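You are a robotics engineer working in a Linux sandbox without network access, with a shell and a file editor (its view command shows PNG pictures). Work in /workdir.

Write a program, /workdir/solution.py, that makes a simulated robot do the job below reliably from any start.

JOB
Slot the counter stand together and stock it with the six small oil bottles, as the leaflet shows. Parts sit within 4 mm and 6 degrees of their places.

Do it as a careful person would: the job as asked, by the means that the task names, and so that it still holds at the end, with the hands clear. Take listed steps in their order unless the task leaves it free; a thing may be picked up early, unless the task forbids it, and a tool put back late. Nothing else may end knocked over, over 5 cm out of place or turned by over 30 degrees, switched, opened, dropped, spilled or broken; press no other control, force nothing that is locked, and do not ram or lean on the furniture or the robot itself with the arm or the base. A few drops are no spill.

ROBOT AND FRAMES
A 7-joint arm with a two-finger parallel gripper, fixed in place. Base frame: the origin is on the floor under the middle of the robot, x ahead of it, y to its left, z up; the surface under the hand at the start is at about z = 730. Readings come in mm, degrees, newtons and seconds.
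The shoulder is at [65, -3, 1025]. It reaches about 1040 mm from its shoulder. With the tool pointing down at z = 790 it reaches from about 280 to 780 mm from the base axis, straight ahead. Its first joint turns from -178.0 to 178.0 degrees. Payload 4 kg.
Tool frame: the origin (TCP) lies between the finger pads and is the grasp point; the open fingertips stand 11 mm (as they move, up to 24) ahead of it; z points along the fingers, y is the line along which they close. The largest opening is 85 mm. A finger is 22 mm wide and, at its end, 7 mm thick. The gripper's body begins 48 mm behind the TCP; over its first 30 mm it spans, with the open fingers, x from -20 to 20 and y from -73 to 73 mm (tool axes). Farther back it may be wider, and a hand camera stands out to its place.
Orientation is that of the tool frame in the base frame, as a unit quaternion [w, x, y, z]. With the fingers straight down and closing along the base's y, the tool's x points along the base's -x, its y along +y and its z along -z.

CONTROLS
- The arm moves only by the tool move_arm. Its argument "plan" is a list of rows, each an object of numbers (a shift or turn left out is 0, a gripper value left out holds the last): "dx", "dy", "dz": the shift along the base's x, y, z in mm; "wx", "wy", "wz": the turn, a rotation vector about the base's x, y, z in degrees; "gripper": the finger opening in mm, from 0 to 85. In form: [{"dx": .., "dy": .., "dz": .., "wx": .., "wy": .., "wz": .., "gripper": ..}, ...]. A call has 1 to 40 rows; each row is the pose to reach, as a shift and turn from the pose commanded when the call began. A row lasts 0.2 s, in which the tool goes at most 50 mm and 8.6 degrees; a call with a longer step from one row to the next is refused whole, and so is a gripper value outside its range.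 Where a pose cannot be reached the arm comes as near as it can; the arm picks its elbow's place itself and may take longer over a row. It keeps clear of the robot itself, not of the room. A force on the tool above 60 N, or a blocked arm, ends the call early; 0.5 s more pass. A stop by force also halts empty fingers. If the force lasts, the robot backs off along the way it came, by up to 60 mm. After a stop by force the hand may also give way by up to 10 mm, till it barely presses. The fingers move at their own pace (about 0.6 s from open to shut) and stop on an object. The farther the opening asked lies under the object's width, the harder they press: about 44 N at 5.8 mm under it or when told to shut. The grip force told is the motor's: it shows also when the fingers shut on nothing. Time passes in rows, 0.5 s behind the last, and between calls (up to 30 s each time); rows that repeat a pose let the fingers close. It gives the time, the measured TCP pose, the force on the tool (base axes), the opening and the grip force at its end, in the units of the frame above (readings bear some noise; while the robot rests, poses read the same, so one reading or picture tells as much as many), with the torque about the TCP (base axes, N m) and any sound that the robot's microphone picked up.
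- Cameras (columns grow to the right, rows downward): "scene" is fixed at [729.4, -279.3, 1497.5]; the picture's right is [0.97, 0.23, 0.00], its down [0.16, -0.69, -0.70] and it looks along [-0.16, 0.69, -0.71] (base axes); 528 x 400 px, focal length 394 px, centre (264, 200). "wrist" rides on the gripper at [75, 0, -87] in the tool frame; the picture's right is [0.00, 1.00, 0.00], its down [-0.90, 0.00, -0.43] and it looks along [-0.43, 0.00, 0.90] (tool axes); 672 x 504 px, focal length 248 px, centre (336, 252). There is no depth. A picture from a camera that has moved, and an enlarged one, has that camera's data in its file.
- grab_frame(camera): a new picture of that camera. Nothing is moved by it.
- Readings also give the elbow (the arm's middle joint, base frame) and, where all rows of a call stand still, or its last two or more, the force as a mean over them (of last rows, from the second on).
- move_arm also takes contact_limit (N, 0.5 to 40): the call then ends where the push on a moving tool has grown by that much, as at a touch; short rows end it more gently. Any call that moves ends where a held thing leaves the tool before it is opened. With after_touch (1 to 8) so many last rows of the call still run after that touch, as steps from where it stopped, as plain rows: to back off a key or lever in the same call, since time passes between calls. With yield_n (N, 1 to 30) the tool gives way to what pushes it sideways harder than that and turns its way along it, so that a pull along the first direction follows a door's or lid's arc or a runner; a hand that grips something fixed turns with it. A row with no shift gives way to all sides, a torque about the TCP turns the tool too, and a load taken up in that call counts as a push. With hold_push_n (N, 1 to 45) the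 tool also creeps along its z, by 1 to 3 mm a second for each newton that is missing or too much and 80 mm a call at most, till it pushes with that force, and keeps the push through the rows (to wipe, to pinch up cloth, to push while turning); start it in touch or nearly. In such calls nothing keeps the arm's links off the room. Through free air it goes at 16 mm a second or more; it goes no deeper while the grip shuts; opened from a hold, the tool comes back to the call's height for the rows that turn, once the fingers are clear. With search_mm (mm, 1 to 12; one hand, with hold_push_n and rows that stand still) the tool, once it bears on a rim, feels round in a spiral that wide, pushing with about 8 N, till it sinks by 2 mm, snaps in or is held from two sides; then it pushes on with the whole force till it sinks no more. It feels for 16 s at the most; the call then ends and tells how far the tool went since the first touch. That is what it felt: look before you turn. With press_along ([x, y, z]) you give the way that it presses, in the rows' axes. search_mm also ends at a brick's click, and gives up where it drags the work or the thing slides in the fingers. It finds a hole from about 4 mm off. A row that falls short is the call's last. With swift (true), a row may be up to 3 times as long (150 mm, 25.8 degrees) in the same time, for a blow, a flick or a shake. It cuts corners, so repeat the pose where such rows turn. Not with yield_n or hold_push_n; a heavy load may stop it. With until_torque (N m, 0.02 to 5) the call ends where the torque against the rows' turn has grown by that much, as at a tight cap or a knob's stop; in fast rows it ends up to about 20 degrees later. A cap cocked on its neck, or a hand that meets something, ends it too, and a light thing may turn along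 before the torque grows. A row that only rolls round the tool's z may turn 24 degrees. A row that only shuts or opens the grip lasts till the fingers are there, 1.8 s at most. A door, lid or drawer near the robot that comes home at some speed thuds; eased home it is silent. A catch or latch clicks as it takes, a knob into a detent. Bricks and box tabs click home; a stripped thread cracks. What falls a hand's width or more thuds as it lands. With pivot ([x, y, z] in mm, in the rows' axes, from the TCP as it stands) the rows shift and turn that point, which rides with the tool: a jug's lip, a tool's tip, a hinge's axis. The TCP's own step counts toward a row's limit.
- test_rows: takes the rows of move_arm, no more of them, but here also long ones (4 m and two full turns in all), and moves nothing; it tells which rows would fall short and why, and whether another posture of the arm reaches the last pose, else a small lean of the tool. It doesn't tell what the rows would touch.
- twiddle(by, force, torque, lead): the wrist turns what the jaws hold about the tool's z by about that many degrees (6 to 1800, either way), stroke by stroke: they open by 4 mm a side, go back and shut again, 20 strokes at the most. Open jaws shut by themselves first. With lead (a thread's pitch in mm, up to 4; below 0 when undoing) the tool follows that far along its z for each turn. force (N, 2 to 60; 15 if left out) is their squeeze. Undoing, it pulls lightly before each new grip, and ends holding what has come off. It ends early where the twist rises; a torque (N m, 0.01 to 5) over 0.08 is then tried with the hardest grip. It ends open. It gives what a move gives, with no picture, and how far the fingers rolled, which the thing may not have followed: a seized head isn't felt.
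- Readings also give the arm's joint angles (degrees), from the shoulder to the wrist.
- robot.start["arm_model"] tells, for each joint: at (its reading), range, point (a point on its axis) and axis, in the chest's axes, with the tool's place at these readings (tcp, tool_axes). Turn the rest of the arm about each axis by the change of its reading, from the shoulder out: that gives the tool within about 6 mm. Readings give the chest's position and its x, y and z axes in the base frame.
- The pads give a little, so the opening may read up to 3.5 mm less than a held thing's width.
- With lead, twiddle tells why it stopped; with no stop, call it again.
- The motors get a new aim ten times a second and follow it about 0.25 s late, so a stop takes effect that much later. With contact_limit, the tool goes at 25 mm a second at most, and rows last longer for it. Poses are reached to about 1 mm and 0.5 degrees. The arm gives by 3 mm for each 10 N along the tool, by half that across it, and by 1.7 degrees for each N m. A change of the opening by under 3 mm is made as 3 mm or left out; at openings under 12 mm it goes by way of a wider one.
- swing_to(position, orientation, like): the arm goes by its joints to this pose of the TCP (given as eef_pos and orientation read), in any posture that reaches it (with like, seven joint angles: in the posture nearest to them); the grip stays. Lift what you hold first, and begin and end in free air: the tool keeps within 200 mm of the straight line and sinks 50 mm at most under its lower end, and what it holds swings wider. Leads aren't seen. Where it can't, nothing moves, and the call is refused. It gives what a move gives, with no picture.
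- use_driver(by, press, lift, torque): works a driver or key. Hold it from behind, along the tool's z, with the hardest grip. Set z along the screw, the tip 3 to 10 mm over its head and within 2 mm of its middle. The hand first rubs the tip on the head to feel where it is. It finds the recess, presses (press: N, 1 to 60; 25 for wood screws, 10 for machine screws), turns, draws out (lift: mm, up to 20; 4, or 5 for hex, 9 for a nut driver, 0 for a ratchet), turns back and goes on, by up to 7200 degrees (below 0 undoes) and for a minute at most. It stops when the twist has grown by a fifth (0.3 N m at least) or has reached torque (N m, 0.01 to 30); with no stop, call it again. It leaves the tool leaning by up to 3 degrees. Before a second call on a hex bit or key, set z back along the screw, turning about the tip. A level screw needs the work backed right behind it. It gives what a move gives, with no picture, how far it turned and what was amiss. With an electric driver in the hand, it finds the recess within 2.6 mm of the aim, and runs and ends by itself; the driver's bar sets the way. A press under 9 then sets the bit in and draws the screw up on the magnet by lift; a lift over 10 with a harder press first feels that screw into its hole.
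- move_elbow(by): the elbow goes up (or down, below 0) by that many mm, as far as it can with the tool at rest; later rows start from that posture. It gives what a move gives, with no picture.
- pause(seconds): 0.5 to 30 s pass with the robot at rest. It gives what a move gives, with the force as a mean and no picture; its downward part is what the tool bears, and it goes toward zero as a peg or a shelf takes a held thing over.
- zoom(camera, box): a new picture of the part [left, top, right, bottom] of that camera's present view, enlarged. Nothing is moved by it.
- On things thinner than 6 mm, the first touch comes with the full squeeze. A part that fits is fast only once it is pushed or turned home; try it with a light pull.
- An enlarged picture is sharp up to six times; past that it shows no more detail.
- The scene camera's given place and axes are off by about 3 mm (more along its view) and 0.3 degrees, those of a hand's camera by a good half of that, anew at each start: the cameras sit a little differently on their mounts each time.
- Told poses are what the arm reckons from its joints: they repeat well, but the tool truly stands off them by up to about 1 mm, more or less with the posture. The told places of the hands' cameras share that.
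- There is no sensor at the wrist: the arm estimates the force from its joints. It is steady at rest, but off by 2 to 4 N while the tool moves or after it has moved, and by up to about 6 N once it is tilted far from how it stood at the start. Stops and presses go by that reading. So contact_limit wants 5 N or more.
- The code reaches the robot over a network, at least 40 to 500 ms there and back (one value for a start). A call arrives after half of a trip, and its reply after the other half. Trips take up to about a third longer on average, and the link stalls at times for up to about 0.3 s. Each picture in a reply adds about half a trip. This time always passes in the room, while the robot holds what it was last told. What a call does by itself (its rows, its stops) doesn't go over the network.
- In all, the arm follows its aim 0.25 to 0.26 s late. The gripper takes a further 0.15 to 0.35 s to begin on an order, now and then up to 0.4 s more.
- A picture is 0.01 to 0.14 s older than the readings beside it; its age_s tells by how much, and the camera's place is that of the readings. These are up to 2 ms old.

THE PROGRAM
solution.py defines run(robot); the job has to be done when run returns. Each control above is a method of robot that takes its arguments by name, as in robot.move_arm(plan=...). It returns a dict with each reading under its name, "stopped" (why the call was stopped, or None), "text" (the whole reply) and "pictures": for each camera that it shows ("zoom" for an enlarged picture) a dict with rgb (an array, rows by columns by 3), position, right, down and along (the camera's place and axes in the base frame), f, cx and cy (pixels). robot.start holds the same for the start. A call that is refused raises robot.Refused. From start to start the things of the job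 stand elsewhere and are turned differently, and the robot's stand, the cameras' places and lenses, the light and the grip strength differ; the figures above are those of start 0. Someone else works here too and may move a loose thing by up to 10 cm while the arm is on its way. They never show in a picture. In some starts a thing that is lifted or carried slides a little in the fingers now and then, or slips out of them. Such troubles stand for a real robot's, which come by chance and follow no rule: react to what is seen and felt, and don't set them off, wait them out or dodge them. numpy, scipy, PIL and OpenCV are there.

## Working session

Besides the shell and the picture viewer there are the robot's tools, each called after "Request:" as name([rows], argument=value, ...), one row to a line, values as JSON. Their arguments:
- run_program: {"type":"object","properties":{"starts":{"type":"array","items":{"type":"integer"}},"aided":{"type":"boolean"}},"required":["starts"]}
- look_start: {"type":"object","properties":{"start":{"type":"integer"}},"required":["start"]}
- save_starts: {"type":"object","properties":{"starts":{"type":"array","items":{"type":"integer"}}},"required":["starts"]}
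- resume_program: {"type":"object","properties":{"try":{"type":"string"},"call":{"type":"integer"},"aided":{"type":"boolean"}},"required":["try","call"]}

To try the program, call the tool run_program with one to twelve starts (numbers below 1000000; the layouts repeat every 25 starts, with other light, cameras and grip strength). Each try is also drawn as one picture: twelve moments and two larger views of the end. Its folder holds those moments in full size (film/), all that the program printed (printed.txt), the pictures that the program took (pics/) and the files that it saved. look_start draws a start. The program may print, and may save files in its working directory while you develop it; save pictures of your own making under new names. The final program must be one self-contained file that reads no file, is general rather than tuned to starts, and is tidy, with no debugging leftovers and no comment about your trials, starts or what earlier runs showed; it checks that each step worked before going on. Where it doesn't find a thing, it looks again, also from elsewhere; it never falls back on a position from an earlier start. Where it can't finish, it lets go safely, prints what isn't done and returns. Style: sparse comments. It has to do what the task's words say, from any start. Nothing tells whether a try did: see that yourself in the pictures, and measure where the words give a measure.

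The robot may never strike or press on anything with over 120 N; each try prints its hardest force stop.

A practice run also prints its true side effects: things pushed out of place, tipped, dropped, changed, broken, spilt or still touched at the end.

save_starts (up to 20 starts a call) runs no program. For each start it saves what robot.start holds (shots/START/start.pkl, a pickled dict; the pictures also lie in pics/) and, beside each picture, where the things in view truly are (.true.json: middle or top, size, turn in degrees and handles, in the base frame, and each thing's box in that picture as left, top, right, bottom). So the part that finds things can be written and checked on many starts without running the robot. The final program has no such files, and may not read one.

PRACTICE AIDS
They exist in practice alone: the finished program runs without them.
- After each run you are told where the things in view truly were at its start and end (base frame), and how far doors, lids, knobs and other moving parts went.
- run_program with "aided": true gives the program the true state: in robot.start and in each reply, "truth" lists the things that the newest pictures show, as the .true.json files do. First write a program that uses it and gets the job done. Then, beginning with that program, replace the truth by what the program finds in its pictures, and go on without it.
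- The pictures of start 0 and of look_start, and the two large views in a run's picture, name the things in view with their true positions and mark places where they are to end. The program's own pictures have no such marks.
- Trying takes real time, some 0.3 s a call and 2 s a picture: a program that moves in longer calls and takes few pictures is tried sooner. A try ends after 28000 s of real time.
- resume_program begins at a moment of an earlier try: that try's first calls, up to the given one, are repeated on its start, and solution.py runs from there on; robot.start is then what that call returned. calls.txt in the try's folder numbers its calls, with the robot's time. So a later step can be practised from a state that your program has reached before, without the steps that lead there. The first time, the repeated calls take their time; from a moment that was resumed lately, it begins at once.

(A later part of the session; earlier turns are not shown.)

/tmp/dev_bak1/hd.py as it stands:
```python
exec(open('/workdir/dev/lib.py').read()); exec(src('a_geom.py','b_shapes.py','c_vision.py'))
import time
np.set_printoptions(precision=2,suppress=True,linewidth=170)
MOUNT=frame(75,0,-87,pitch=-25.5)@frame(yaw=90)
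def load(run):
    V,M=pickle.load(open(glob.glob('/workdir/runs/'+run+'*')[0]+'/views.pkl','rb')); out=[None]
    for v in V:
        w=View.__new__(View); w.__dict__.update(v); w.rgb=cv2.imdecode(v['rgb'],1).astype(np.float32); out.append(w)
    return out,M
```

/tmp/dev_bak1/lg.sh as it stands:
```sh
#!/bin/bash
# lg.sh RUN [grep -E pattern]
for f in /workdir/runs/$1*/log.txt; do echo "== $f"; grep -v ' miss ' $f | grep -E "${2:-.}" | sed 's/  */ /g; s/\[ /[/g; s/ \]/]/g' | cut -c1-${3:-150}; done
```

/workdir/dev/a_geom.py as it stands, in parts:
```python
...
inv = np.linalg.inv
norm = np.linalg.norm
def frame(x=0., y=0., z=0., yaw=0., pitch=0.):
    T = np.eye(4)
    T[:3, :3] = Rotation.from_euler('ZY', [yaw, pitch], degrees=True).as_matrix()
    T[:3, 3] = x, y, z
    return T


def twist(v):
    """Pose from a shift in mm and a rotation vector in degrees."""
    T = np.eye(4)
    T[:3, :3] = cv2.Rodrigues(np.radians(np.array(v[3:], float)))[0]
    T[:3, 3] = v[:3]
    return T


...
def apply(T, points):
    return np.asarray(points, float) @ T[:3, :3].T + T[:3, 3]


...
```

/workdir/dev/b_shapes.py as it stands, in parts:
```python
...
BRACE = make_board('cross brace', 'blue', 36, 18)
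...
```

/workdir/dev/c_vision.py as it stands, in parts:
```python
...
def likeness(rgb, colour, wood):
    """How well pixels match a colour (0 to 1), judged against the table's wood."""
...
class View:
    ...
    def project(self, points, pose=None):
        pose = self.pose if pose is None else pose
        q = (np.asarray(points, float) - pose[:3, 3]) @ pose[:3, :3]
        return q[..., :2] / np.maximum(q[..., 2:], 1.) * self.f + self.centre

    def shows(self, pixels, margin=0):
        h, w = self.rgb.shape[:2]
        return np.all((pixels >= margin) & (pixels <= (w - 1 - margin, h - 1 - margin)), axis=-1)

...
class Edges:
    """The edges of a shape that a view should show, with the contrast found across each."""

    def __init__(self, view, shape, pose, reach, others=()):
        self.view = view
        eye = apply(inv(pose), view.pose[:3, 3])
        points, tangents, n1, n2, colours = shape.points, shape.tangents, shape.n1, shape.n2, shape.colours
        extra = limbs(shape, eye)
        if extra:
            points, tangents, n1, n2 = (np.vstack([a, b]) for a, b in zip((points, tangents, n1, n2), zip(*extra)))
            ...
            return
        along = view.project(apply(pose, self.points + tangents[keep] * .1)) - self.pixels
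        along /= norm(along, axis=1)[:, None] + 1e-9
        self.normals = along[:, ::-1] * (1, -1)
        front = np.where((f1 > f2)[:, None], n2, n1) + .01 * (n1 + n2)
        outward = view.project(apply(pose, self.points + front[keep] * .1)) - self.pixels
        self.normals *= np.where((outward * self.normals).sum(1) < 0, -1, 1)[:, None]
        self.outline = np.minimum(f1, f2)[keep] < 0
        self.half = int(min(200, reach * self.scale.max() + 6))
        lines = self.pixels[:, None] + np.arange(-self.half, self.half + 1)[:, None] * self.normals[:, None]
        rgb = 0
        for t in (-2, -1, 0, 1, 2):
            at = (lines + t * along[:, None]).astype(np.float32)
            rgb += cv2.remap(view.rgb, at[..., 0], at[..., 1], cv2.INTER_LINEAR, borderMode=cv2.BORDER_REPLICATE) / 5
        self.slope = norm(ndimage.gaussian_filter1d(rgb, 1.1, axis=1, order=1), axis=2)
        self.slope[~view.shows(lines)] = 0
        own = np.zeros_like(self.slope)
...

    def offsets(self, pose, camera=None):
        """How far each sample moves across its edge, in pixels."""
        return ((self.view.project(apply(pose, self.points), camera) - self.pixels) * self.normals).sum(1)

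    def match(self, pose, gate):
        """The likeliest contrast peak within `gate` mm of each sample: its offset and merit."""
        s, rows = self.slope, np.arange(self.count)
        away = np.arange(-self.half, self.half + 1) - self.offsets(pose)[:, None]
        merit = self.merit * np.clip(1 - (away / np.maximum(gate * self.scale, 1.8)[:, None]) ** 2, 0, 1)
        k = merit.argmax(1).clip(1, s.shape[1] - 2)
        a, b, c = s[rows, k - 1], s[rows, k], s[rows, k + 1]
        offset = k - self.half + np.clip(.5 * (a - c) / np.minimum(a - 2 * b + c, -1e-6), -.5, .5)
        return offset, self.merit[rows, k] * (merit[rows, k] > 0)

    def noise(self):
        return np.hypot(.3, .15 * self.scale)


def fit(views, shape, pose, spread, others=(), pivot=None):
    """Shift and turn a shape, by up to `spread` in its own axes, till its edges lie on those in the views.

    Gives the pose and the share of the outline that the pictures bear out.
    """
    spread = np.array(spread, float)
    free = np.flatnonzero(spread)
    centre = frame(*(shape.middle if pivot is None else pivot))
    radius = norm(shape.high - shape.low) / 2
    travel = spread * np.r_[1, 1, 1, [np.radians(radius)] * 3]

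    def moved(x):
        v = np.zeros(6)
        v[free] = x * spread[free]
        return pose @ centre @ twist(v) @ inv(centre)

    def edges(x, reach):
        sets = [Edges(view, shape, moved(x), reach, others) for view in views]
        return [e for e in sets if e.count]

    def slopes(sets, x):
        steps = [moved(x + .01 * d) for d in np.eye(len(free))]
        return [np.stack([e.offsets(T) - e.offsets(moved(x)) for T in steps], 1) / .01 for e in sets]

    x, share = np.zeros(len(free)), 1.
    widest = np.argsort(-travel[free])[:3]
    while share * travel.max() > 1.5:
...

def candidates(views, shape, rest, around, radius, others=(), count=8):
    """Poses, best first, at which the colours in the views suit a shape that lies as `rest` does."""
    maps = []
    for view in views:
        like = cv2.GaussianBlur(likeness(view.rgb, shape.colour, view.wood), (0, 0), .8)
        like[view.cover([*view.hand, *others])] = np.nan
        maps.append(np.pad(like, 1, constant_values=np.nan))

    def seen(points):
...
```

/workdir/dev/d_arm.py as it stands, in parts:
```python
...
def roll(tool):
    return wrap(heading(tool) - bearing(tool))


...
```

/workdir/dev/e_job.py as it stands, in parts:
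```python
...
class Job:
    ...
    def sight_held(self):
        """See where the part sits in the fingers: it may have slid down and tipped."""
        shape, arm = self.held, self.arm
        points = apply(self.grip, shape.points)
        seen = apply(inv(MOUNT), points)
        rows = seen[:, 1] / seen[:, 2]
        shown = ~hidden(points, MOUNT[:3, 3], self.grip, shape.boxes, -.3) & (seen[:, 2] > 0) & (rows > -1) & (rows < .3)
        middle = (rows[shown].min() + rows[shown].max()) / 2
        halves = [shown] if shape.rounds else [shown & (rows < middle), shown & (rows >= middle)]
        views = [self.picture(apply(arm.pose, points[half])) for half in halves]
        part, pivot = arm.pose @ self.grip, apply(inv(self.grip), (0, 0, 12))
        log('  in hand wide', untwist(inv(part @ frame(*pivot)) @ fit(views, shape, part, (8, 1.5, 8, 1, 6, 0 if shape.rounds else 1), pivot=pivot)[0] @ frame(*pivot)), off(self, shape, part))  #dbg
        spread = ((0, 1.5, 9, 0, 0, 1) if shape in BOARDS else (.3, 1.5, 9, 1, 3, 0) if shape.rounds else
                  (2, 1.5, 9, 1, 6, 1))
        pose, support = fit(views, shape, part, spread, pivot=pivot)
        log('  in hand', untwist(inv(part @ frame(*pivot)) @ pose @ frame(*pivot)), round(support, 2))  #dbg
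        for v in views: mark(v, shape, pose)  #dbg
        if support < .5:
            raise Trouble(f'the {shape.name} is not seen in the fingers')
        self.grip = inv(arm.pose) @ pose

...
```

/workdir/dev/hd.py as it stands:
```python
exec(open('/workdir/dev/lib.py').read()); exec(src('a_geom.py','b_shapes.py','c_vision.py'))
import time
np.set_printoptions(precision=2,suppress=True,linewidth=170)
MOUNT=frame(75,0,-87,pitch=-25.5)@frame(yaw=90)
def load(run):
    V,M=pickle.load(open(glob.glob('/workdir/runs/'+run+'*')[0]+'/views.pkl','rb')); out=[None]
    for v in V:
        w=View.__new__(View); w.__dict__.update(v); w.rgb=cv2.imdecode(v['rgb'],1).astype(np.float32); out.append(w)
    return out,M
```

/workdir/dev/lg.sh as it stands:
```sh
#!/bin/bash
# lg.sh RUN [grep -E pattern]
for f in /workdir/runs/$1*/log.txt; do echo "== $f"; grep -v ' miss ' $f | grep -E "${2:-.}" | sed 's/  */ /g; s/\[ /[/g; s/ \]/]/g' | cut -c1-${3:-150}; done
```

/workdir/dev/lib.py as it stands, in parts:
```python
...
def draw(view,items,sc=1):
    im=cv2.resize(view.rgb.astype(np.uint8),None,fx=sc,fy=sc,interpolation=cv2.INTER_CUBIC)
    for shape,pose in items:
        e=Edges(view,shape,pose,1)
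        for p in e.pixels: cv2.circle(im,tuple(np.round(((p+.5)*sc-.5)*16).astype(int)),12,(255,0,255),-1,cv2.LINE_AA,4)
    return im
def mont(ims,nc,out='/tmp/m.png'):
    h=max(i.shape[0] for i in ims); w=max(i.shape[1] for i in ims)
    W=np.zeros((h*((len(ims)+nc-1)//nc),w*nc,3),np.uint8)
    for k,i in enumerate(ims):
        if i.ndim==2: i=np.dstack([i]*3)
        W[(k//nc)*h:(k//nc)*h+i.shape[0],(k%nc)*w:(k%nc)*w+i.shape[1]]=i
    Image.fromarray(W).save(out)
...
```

```bash
cd /workdir && python - <<'E'
p='dev/c_vision.py'; s=open(p).read()
i=s.index("    def match(self"); j=s.index("def candidates(")
s=s[:i]+'''    def match(self, pose, gate):
        """The likeliest contrast peak within `gate` mm of each sample: its offset and merit."""
        away = self.peaks - self.offsets(pose)[:, None]
        fitting = self.merit * np.clip(1 - (away / np.maximum(gate * self.scale, 1.8)[:, None]) ** 2, 0, 1)
        best = np.arange(self.count), fitting.argmax(1)
        return self.peaks[best], self.merit[best] * (fitting[best] > 0)


def settle(J, peaks, merit, widths, x, prior):
    """Draw each row of x toward where samples that move by J @ x lie on contrast peaks; gives them best first."""
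    rows = np.arange(len(J))
    for width in widths:
        away = peaks - (x @ J.T)[..., None]
        fitting = merit / (1 + (away / width[:, None]) ** 2) ** 2
        k = fitting.argmax(2)
        weight = np.take_along_axis(fitting, k[..., None], 2)[..., 0]
        score = weight.mean(1) - .01 * ((x + prior) ** 2).sum(1)
        weight = weight / width ** 2
        normal = np.einsum('mr,ri,rj->mij', weight, J, J, optimize=True) + 3 * np.eye(len(prior))
        x = np.linalg.solve(normal, ((weight * peaks[rows, k]) @ J - 3 * prior)[..., None])[..., 0]
        order = np.argsort(-score)[:max(20, len(x) * 2 // 3)]
        x, score = x[order], score[order]
    return x, score


def fit(views, shape, pose, spread, others=(), pivot=None, rivals=3):
    """Shift and turn a shape, by up to `spread` in its own axes, till its edges lie on those in the views.

    Gives the pose and the share of the outline that the pictures bear out.
    """
    spread = np.array(spread, float)
    free = np.flatnonzero(spread)
    centre = frame(*(shape.middle if pivot is None else pivot))
    travel = spread * np.r_[1, 1, 1, [np.radians(norm(shape.high - shape.low) / 2)] * 3]

    def moved(x):
        v = np.zeros(6)
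        v[free] = x * spread[free]
        return pose @ centre @ twist(v) @ inv(centre)

    def measure(x, reach):
        sets = [e for e in (Edges(view, shape, moved(x), reach, others) for view in views) if e.count]
        if sum(e.count for e in sets) < 20:
            return None
        steps = [moved(x + .01 * d) for d in np.eye(len(free))]
        J = np.vstack([np.stack([e.offsets(T) for T in steps], 1) / .01 for e in sets])
        return J, *(np.concatenate([getattr(e, name) for e in sets]) for name in ('peaks', 'merit', 'scale', 'outline'))

    def refine(x):
        for widths in ((1., .7, .5), (.4, .3, .3, .3)):
            found = measure(x, 2.5)
            if not found:
                return -1., x, 0.
            J, peaks, merit, scale, outline = found
            (step,), (score,) = settle(J, peaks, merit, [np.hypot(.7, w * scale) for w in widths], 0 * x[None], x)
            x = x + step
        close = np.abs(peaks - (J @ step)[:, None]) < np.hypot(.9, .45 * scale)[:, None]
        return score, x, float((close & (merit > .35)).any(1)[outline].sum() / max(outline.sum(), 20))

    zero = np.zeros(len(free))
    found = measure(zero, norm(travel))
    if not found:
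        return pose, 0.
    J, peaks, merit, scale, _ = (a[::1 + len(a) // 300] for a in found)
    starts = np.vstack([zero, np.random.default_rng(0).uniform(-1, 1, (80 * rivals, len(free)))])
    widths = [np.hypot(1., w * scale) for w in np.geomspace(max(1., travel.max() / 4), .5, 8)]
    distinct = []
    for x in settle(J, peaks, merit, widths, starts, zero)[0]:
        if len(distinct) < rivals and all(np.abs((x - other) * travel[free]).max() > 1 for other in distinct):
            distinct.append(x)
    _, x, support = max(map(refine, distinct), key=lambda result: result[0])
    return moved(x), support


'''+s[j:]
i=s.index("        self.half = int("); j=s.index("    def offsets(")
s=s[:i]+'''        half = int(min(200, reach * self.scale.max() + 8))
        lines = self.pixels[:, None] + np.arange(-half, half + 1)[:, None] * self.normals[:, None]
        rgb = 0
        for t in (-2, -1, 0, 1, 2):
            at = (lines + t * along[:, None]).astype(np.float32)
            rgb += cv2.remap(view.rgb, at[..., 0], at[..., 1], cv2.INTER_LINEAR, borderMode=cv2.BORDER_REPLICATE) / 5
        slope = norm(ndimage.gaussian_filter1d(rgb, 1.1, axis=1, order=1), axis=2) * view.shows(lines)
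        own = np.zeros_like(slope)
        for colour in np.unique(colours[keep]):
            rows = colours[keep] == colour
            own[rows] = likeness(rgb[rows], colour, view.wood)
        within, beyond = np.maximum(np.roll(own, 2, axis=1), np.roll(own, 4, axis=1)), np.roll(own, -3, axis=1)
        within = np.where(self.outline[:, None], within * (1 - .4 * beyond), np.maximum(within, beyond))
        before, after = np.roll(slope, 1, axis=1), np.roll(slope, -1, axis=1)
        merit = slope ** 2 / (slope ** 2 + (1 + .025 * rgb.mean(2)) ** 2) * (.25 + .75 * within)
        merit *= (slope > before) & (slope >= after)
        merit[:, [0, 1, 2, 3, -3, -2, -1]] = 0
        place = np.arange(-half, half + 1) + .5 * (before - after) / np.minimum(before - 2 * slope + after, -1e-6)
        best = np.argsort(-merit, axis=1)[:, :8]
        self.peaks, self.merit = (np.take_along_axis(a, best, 1) for a in (place.clip(-half, half), merit))

'''+s[j:]
s=s.replace('with the contrast found across each.','with the peaks of contrast found across each.')
open(p,'w').write(s)
E
python dev/t_fit.py 013_start2 013_start4 015_start7 012_start1 2>&1 | sed 's/np.int64//g' | cut -c1-250
```

```text
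013_start2 [31, 32] cross brace bad 6 med [ 0.   -0.19  0.25  0.    0.    0.04  0.98] z [-1.  -1.   1.5  1.5 -1.   1.5]
013_start2 [33, 34] cross brace bad 1 med [ 0.    0.01 -0.78 -0.    0.    0.03  1.  ] z [-0.8 -0.8 -0.8 -0.8  1.8 -0.8]
013_start2 [55, 56] green rail bad 2 med [ 0.    0.04 -1.08  0.   -0.   -0.17  0.99] z [-1.1  1.9  1.9 -1.1 -1.1 -1.1]
013_start2 [63, 64] yellow rail bad 0 med [-0.   -0.41  1.77 -0.   -0.    0.12  1.  ] z [1.8 1.8 1.8 1.8 1.8 1.8]
013_start2 [65, 66] yellow rail bad 0 med [-0.    0.15  1.87  0.    0.   -0.14  1.  ] z [1.9 1.9 1.9 1.9 1.9 1.9]
013_start2 [81, 82] green bottle bad 0 med [-0.11  0.28 -1.45 -0.15  0.52 -0.    0.89] z [-1.4 -1.5 -1.4 -1.6 -1.5 -1.4]
013_start2 [113, 114] yellow bottle bad 0 med [ 0.02 -0.32 -4.35  0.57 -0.08  0.    1.  ] z [-4.4 -4.6 -4.3 -4.3 -4.8 -3.9]
013_start2 [116, 117] yellow bottle bad 0 med [-0.02 -0.61 -4.1   0.11  0.04 -0.    0.99] z [-4.  -4.4 -4.2 -4.  -3.9 -4.2]
013_start2 [119, 120] yellow bottle bad 0 med [-0.03 -0.45 -3.92 -0.17  0.13 -0.    0.99] z [-3.9 -4.3 -3.5 -3.8 -4.3 -4. ]
013_start2 [122, 123] yellow bottle bad 0 med [ 0.04 -0.51 -4.24 -0.23  0.19  0.    0.99] z [-4.3 -4.1 -4.3 -4.6 -4.1 -4.2]
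013_start2 [125, 126] yellow bottle bad 0 med [-0.03 -0.66 -4.56 -0.04  0.1   0.    0.96] z [-4.5 -4.6 -3.8 -4.8 -4.7 -4.2]
013_start2 [128, 129] yellow bottle bad 0 med [-0.04 -0.22 -3.74 -0.12  0.05 -0.    0.96] z [-3.7 -3.8 -3.6 -3.7 -4.2 -3.4]
013_start4 [15, 16] side panel bad 0 med [ 0.02  0.06  1.42  0.08  0.52 -0.05  1.  ] z [1.4 1.4 1.4 1.4 1.6 1.3]
013_start4 [17, 18] side panel bad 2 med [ 0.28 -0.07 -3.32 -0.07  2.56 -0.12  0.99] z [-3.3 -3.4 -3.8 -2.  -3.9 -2. ]
013_start4 [23, 24] side panel bad 1 med [-0.09  0.31  0.14 -0.16  0.4  -0.13  1.  ] z [0.2 0.2 1.1 0.1 0.1 0.1]
013_start4 [31, 32] cross brace bad 1 med [ 0.    0.63 -1.03  0.    0.   -0.24  1.  ] z [-1.  -1.  -1.   2.1 -1.  -1.1]
015_start7 [30, 31] cross brace bad 2 med [-0.    0.58 -0.45 -0.   -0.   -0.43  0.96] z [-0.5 -0.4 -2.  -0.4 -0.5 -2. ]
015_start7 [64, 65] shelf bad 0 med [ 0.15  0.99 -2.   -0.06  0.56 -0.08  0.89] z [-2. -2. -2. -2. -2. -2.]
012_start1 [16] side panel bad 1 med [ 0.26  0.32 -3.67 -0.07  2.21 -0.11  0.99] z [-3.7 -3.7 -3.7 -3.7 -1.8 -3.7]
012_start1 [26] cross brace bad 0 med [ 0.   -0.22 -1.44  0.   -0.   -0.01  1.  ] z [-1.4 -1.4 -1.5 -1.4 -1.4 -1.5]
012_start1 [28] cross brace bad 2 med [-0.   -0.04 -0.23  0.    0.   -0.    0.97] z [-0.2 -3.4 -0.2 -3.4 -0.2 -0.2]
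012_start1 [43] green rail bad 0 med [ 0.    0.56 -1.72 -0.   -0.    0.36  0.99] z [-1.7 -1.7 -1.7 -1.7 -1.7 -1.7]
012_start1 [48] yellow rail bad 0 med [ 0.    0.59 -1.55 -0.    0.   -0.11  1.  ] z [-1.5 -1.6 -1.5 -1.6 -1.6 -1.5]
012_start1 [53] green bottle bad 1 med [-0.11  0.36 -0.29 -0.18 -0.2   0.    0.88] z [-0.1 -0.7 -0.3 -0.4  1.1 -0.3]
{'side panel': ((4), 78), 'cross brace': ((12), 42), 'shelf': ((0), 60), 'green rail': ((2), 18), 'yellow rail': ((0), 18), 'green bottle': ((1), 48), 'yellow bottle': ((0), 66)} 0.02 s/fit
```

```bash
cd /workdir && sed -i 's/shape.boxes, -.3)/shape.boxes, -1.3)/' dev/c_vision.py dev/e_job.py && python dev/t_fit.py 013_start2 013_start4 015_start7 015_start0 012_start1 2>&1 | sed 's/np.int64//g' | grep -v 'yellow bottle bad 0' | cut -c1-250
```

```text
013_start2 [63, 64] yellow rail bad 0 med [-0.   -0.41  1.78 -0.   -0.    0.12  1.  ] z [1.8 1.8 1.8 1.8 1.8 1.8]
013_start2 [65, 66] yellow rail bad 0 med [-0.    0.15  1.88 -0.    0.   -0.13  0.97] z [1.9 1.9 1.9 1.9 1.9 1.9]
013_start2 [81, 82] green bottle bad 0 med [-0.11  0.28 -1.45 -0.15  0.52 -0.    0.89] z [-1.4 -1.5 -1.4 -1.6 -1.5 -1.4]
013_start4 [17, 18] side panel bad 0 med [ 0.37 -0.05 -3.86 -0.07  2.29 -0.15  1.  ] z [-3.8 -3.9 -3.9 -3.5 -3.9 -3.2]
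015_start7 [30, 31] cross brace bad 2 med [-0.    0.58 -1.99 -0.   -0.   -0.44  0.93] z [-2.  -0.4 -2.  -0.4 -2.  -2. ]
015_start7 [64, 65] shelf bad 0 med [ 0.15  0.99 -2.   -0.06  0.56 -0.08  0.89] z [-2. -2. -2. -2. -2. -2.]
012_start1 [16] side panel bad 0 med [ 0.28  0.32 -3.71 -0.07  2.16 -0.11  0.95] z [-3.7 -3.7 -3.7 -3.7 -3.7 -3.7]
012_start1 [26] cross brace bad 0 med [-0.   -0.2  -1.31  0.   -0.   -0.03  0.91] z [-1.3 -1.3 -1.3 -1.3 -1.3 -1.3]
012_start1 [28] cross brace bad 0 med [-0.   -0.06 -3.3   0.    0.   -0.01  0.9 ] z [-3.3 -3.3 -3.3 -3.3 -3.3 -3.3]
012_start1 [43] green rail bad 0 med [ 0.    0.56 -1.71 -0.   -0.    0.35  1.  ] z [-1.7 -1.7 -1.7 -1.7 -1.7 -1.7]
012_start1 [48] yellow rail bad 0 med [ 0.    0.59 -1.46 -0.   -0.   -0.1   0.99] z [-1.5 -1.5 -1.5 -1.4 -1.5 -1.5]
012_start1 [53] green bottle bad 1 med [-0.11  0.39  0.02  0.1   0.   -0.    0.81] z [-0.1 -0.1 -0.3  0.2  0.1  0.6]
{'side panel': ((0), 120), 'cross brace': ((2), 42), 'shelf': ((0), 60), 'green rail': ((0), 18), 'yellow rail': ((0), 18), 'green bottle': ((1), 48), 'yellow bottle': ((0), 66)} 0.03 s/fit
```

```bash
cd /workdir && python - <<'E'
exec(open('dev/hd.py').read())
V,M=load('015_start7')
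ims=[]
for i in (29,30):
    v=V[i]; pose=[m[2] for m in M if m[0]==i-1][0]
    p=v.project(apply(pose,[(113,0,33)]))[0].astype(int); y0=max(p[1]-30,0)
    im=draw(v,[(BRACE,pose)],4)[y0*4:(y0+80)*4,(p[0]-50)*4:(p[0]+50)*4]; ims.append(im); print(p,v.f)
mont(ims,2)
E
```

```text
[334  18] 247.9
[338  36] 706.0
```

View /tmp/m.png

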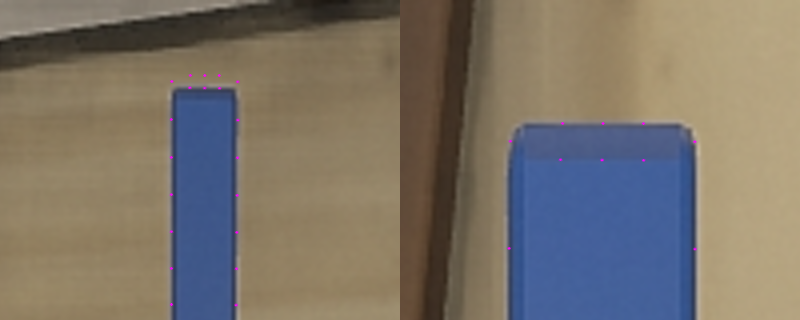

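```bash
cd /workdir && for r in 012 013 015; do dev/lg.sh $r 'pick|pushed' 110 | awk '/==/{print;next} /pick/{p=$3 $4; next} p!~/bottle/{print p, $0}' | cut -c1-110; done | head -70
```

```text
== /workdir/runs/012_start1/log.txt
sidepanel [16] pushed 0 0 0 [0.19 -0.03 10.25 -0.08 -0.43 0.07] [-1.5 0.4 -1.3]
sidepanel [16] pushed 0 0 1.2 [-0.09 -0.52 10.06 0.12 0.16 -0.09] [-1.3 -0.8 -2.1]
sidepanel [16] pushed 0 0 -1.2 [-0.53 0.18 9.46 -0.29 -0.04 0.07] [-0.5 -1.6 -2.8]
sidepanel [16] pushed 0 0 0 [4.32 0.26 -5.06 -0.02 -1.11 0.03] [-7.2 -8.6 24.7]
sidepanel [21] pushed 0 0 0 [-0.47 0.08 -0.27 -0.02 -0.22 0.15] [-2.8 0.4 -0.3]
crossbrace [26] pushed 0 0 0 [0.5 0.04 16.55 0.13 0.23 -0.11] [-2.8 0.8 0.3]
crossbrace [26] pushed 0 0 1.2 [-0.19 -0.09 16.32 0.34 -0.06 -0.07] [-4.8 0.4 0.]
crossbrace [26] pushed 0 0 -1.2 [0.08 -0.37 15.91 -0.36 -0.17 -0.07] [-3. 0.5 -1.2]
crossbrace [26] pushed 0 0 0 [0.06 -0.51 15.61 -0.36 -0.17 -0.07] [-3.4 0. 1.3]
crossbrace [28] pushed 0 0 0 [3.99 -0.5 7.16 -0.07 0.3 0.05] [-2. 1.4 -1.5]
crossbrace [28] pushed 0 0 1.2 [-0.25 -0.52 7.62 0.14 0.01 0.08] [-4.2 0.9 -1.4]
crossbrace [28] pushed 0 0 -1.2 [-0.47 -0.37 6.67 0.04 -0.4 0.03] [-3.8 1. -0.4]
crossbrace [28] pushed 0 0 0 [-2.95 -0.19 -0.95 -0.15 0.28 -0.18] [-3.3 0.4 1.7]
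shelf[0. [33] pushed 0 0 0 [0.19 0.4 -0.31 0.17 0.15 0.01] [-0.7 0.8 1.3]
shelf[0. [38] pushed 0 0 0 [0.18 -0.09 0.4 0.03 0.04 -0.15] [-1.3 0.2 0.1]
greenrail [43] pushed 0 0 0 [0.85 0.18 -1.1 -0.28 -0.6 -0.25] [-1. -1.2 0.4]
yellowrail [48] pushed 0 0 0 [0.86 -0.03 -2.04 -0.05 -0.39 -0.2] [-0.7 -0.6 1.5]
== /workdir/runs/013_start0/log.txt
sidepanel [21|72] pushed 0 0 16 [0.19 0.61 0.03 0.14 -0.07 -0.1] [-0.9 -0.5 0.4]
sidepanel [29|103] pushed 0 0 16 [0.31 -0.38 0.19 -0.05 -0.23 -0.01] [-0.8 -1.3 0.9]
crossbrace [37|134] pushed 0 0 20 [-1.33 -0.26 17.47 -0.16 0.46 -0.08] [-1.1 0.2 0.7]
crossbrace [37|135] pushed 0 0 36.0 [1.48 -1.8 8.78 -0.3 -0.26 -0.15] [-2.3 -1.5 2.7]
crossbrace [40|142] pushed 0 0 20 [-1.56 -1.03 8.85 -0.49 -0.1 0.07] [0.7 -1.3 1.3]
crossbrace [40|143] pushed 0 0 36.0 [-1.1 -0.65 8.68 0.02 0.15 0.14] [0.4 -3. 1.5]
== /workdir/runs/013_start2/log.txt
sidepanel [19|60] pushed 0 0 16 [-0.36 0.4 0.12 0.03 -0.09 0.13] [-1. -1.7 0.3]
sidepanel [27|91] pushed 0 0 16 [0.4 -0.02 -0.28 -0.31 -0.51 -0.11] [-0.5 -1.4 -1.1]
crossbrace [35|122] pushed 0 0 20 [-0.12 -0.09 1.07 -0.03 -0.31 0.04] [0.7 -1.7 2.2]
shelf[0. [43|153] pushed 0 0 14 [0.53 0.02 0.65 -0.04 0.1 -0.14] [1.2 0.3 1.]
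shelf[0. [51|184] pushed 0 0 14 [-0.05 -0.13 0.25 -0.02 0.04 0.08] [1.5 -0.9 0.2]
greenrail [59|215] pushed 0 0 20 [-0.48 -0.09 2.81 -0.02 0.15 -0.07] [-0.8 0.4 2.4]
greenrail [59|216] pushed 0 0 36.0 [0.19 0.75 1.95 0.31 -0.2 -0.18] [-1.6 0.2 2.6]
yellowrail [67|247] pushed 0 0 20 [-0.91 0.01 -0.08 0.13 0.31 0.16] [-0.5 0.7 1.7]
== /workdir/runs/013_start4/log.txt
sidepanel [19|60] pushed 0 0 16 [3.4 -0.14 10.18 0.1 -0.58 -0.12] [-1.3 1.6 2.]
sidepanel [19|61] pushed 0 0 28.8 [2.95 0.54 -9.42 0.1 -0.58 -0.12] [-4.5 -3.2 16.6]
sidepanel [27|92] pushed 0 0 16 [0.66 -0.46 -0.55 -0.06 -0.1 0.03] [-0.4 -1.1 1.3]
crossbrace [35|123] pushed 0 0 20 [4.53 -0.22 -2.57 -0.43 -0.62 0.1] [-1.2 2.5 16.2]
== /workdir/runs/013_start7/log.txt
== /workdir/runs/015_start0/log.txt
sidepanel [37|123] pushed 0 0 15 [0.11 0.06 9.6 0.16 -0.12 -0.13] [0.2 -0.8 -0.2] [-0.03, -0.01, 0.1]
sidepanel [40|130] pushed 1.2 0.7 15 [0.23 -0.18 9.43 0.07 -0.05 0.17] [-0.1 0.2 -0.4] [-0.2, -0.06, -0.01]
sidepanel [43|137] pushed -1.2 -0.7 15 [-0.12 0.48 9.21 -0.12 0.12 0.01] [0.3 -1.3 0.3] [-0.12, -0.09, 0.21]
sidepanel [46|144] pushed 2.4 -0.7 15 [-0.01 -2.21 11.51 -0.12 -0.16 0.05] [0. 0.3 -0.5] [0.01, -0.1, -0.12]
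sidepanel [49|151] pushed -2.4 0.7 15 [1.05 2.7 11.69 0.33 -0.09 -0.16] [-0.5 0.2 -0.5] [0.0, -0.22, 0.05]
sidepanel [52|158] pushed 0 0 24.0 [-0.64 -0.96 -0.36 -0.25 -0.14 -0.04] [-2.2 0.7 1.1] [0.22, -0.47, 0.07]
sidepanel [58|180] pushed 0 0 15 [-0.48 0.14 -0.33 0.3 -0.05 0.14] [-1.4 -0.6 -0.7] [0.25, -0.73, 0.13]
== /workdir/runs/015_start7/log.txt
sidepanel [17|56] pushed 0 0 15 [-0.24 0.08 8.76 0.08 0.04 0.14] [-0.9 1.6 1.3] [-0.34, -0.06, -0.23]
sidepanel [17|58] pushed 1.2 0 15 [1.39 -1.11 11.35 -0.11 -0.37 -0.34] [-1.8 1.7 0.3] [-0.36, -0.16, -0.3]
sidepanel [20|65] pushed -1.2 -0.7 15 [-0.16 0.26 -0.53 -0.25 -0.47 0.07] [0.7 1.8 2.2] [-0.37, -0.07, -0.02]
sidepanel [26|87] pushed 0 0 15 [0.22 0.14 -0.83 -0.04 -0.11 -0.09] [-0.3 2. 2.] [-0.44, 0.03, -0.16]
crossbrace [32|109] pushed 0 0 15 [-0.02 -0. 14.94 0.11 0.25 0.04] [-0.3 -0.7 -1.5] [-0.2, -0.02, -0.18]
crossbrace [32|111] pushed 1.2 0 15 [-1.11 -0.32 1.67 -0.2 -0.24 0.11] [1.2 1.1 1.6] [-0.27, 0.2, 0.11]
crossbrace [32|112] pushed 1.1111909889117166 0.31640248518363734 22.5 [-1.04 -0.42 1.47 -0.14 -0.36 -0.04] [1
```

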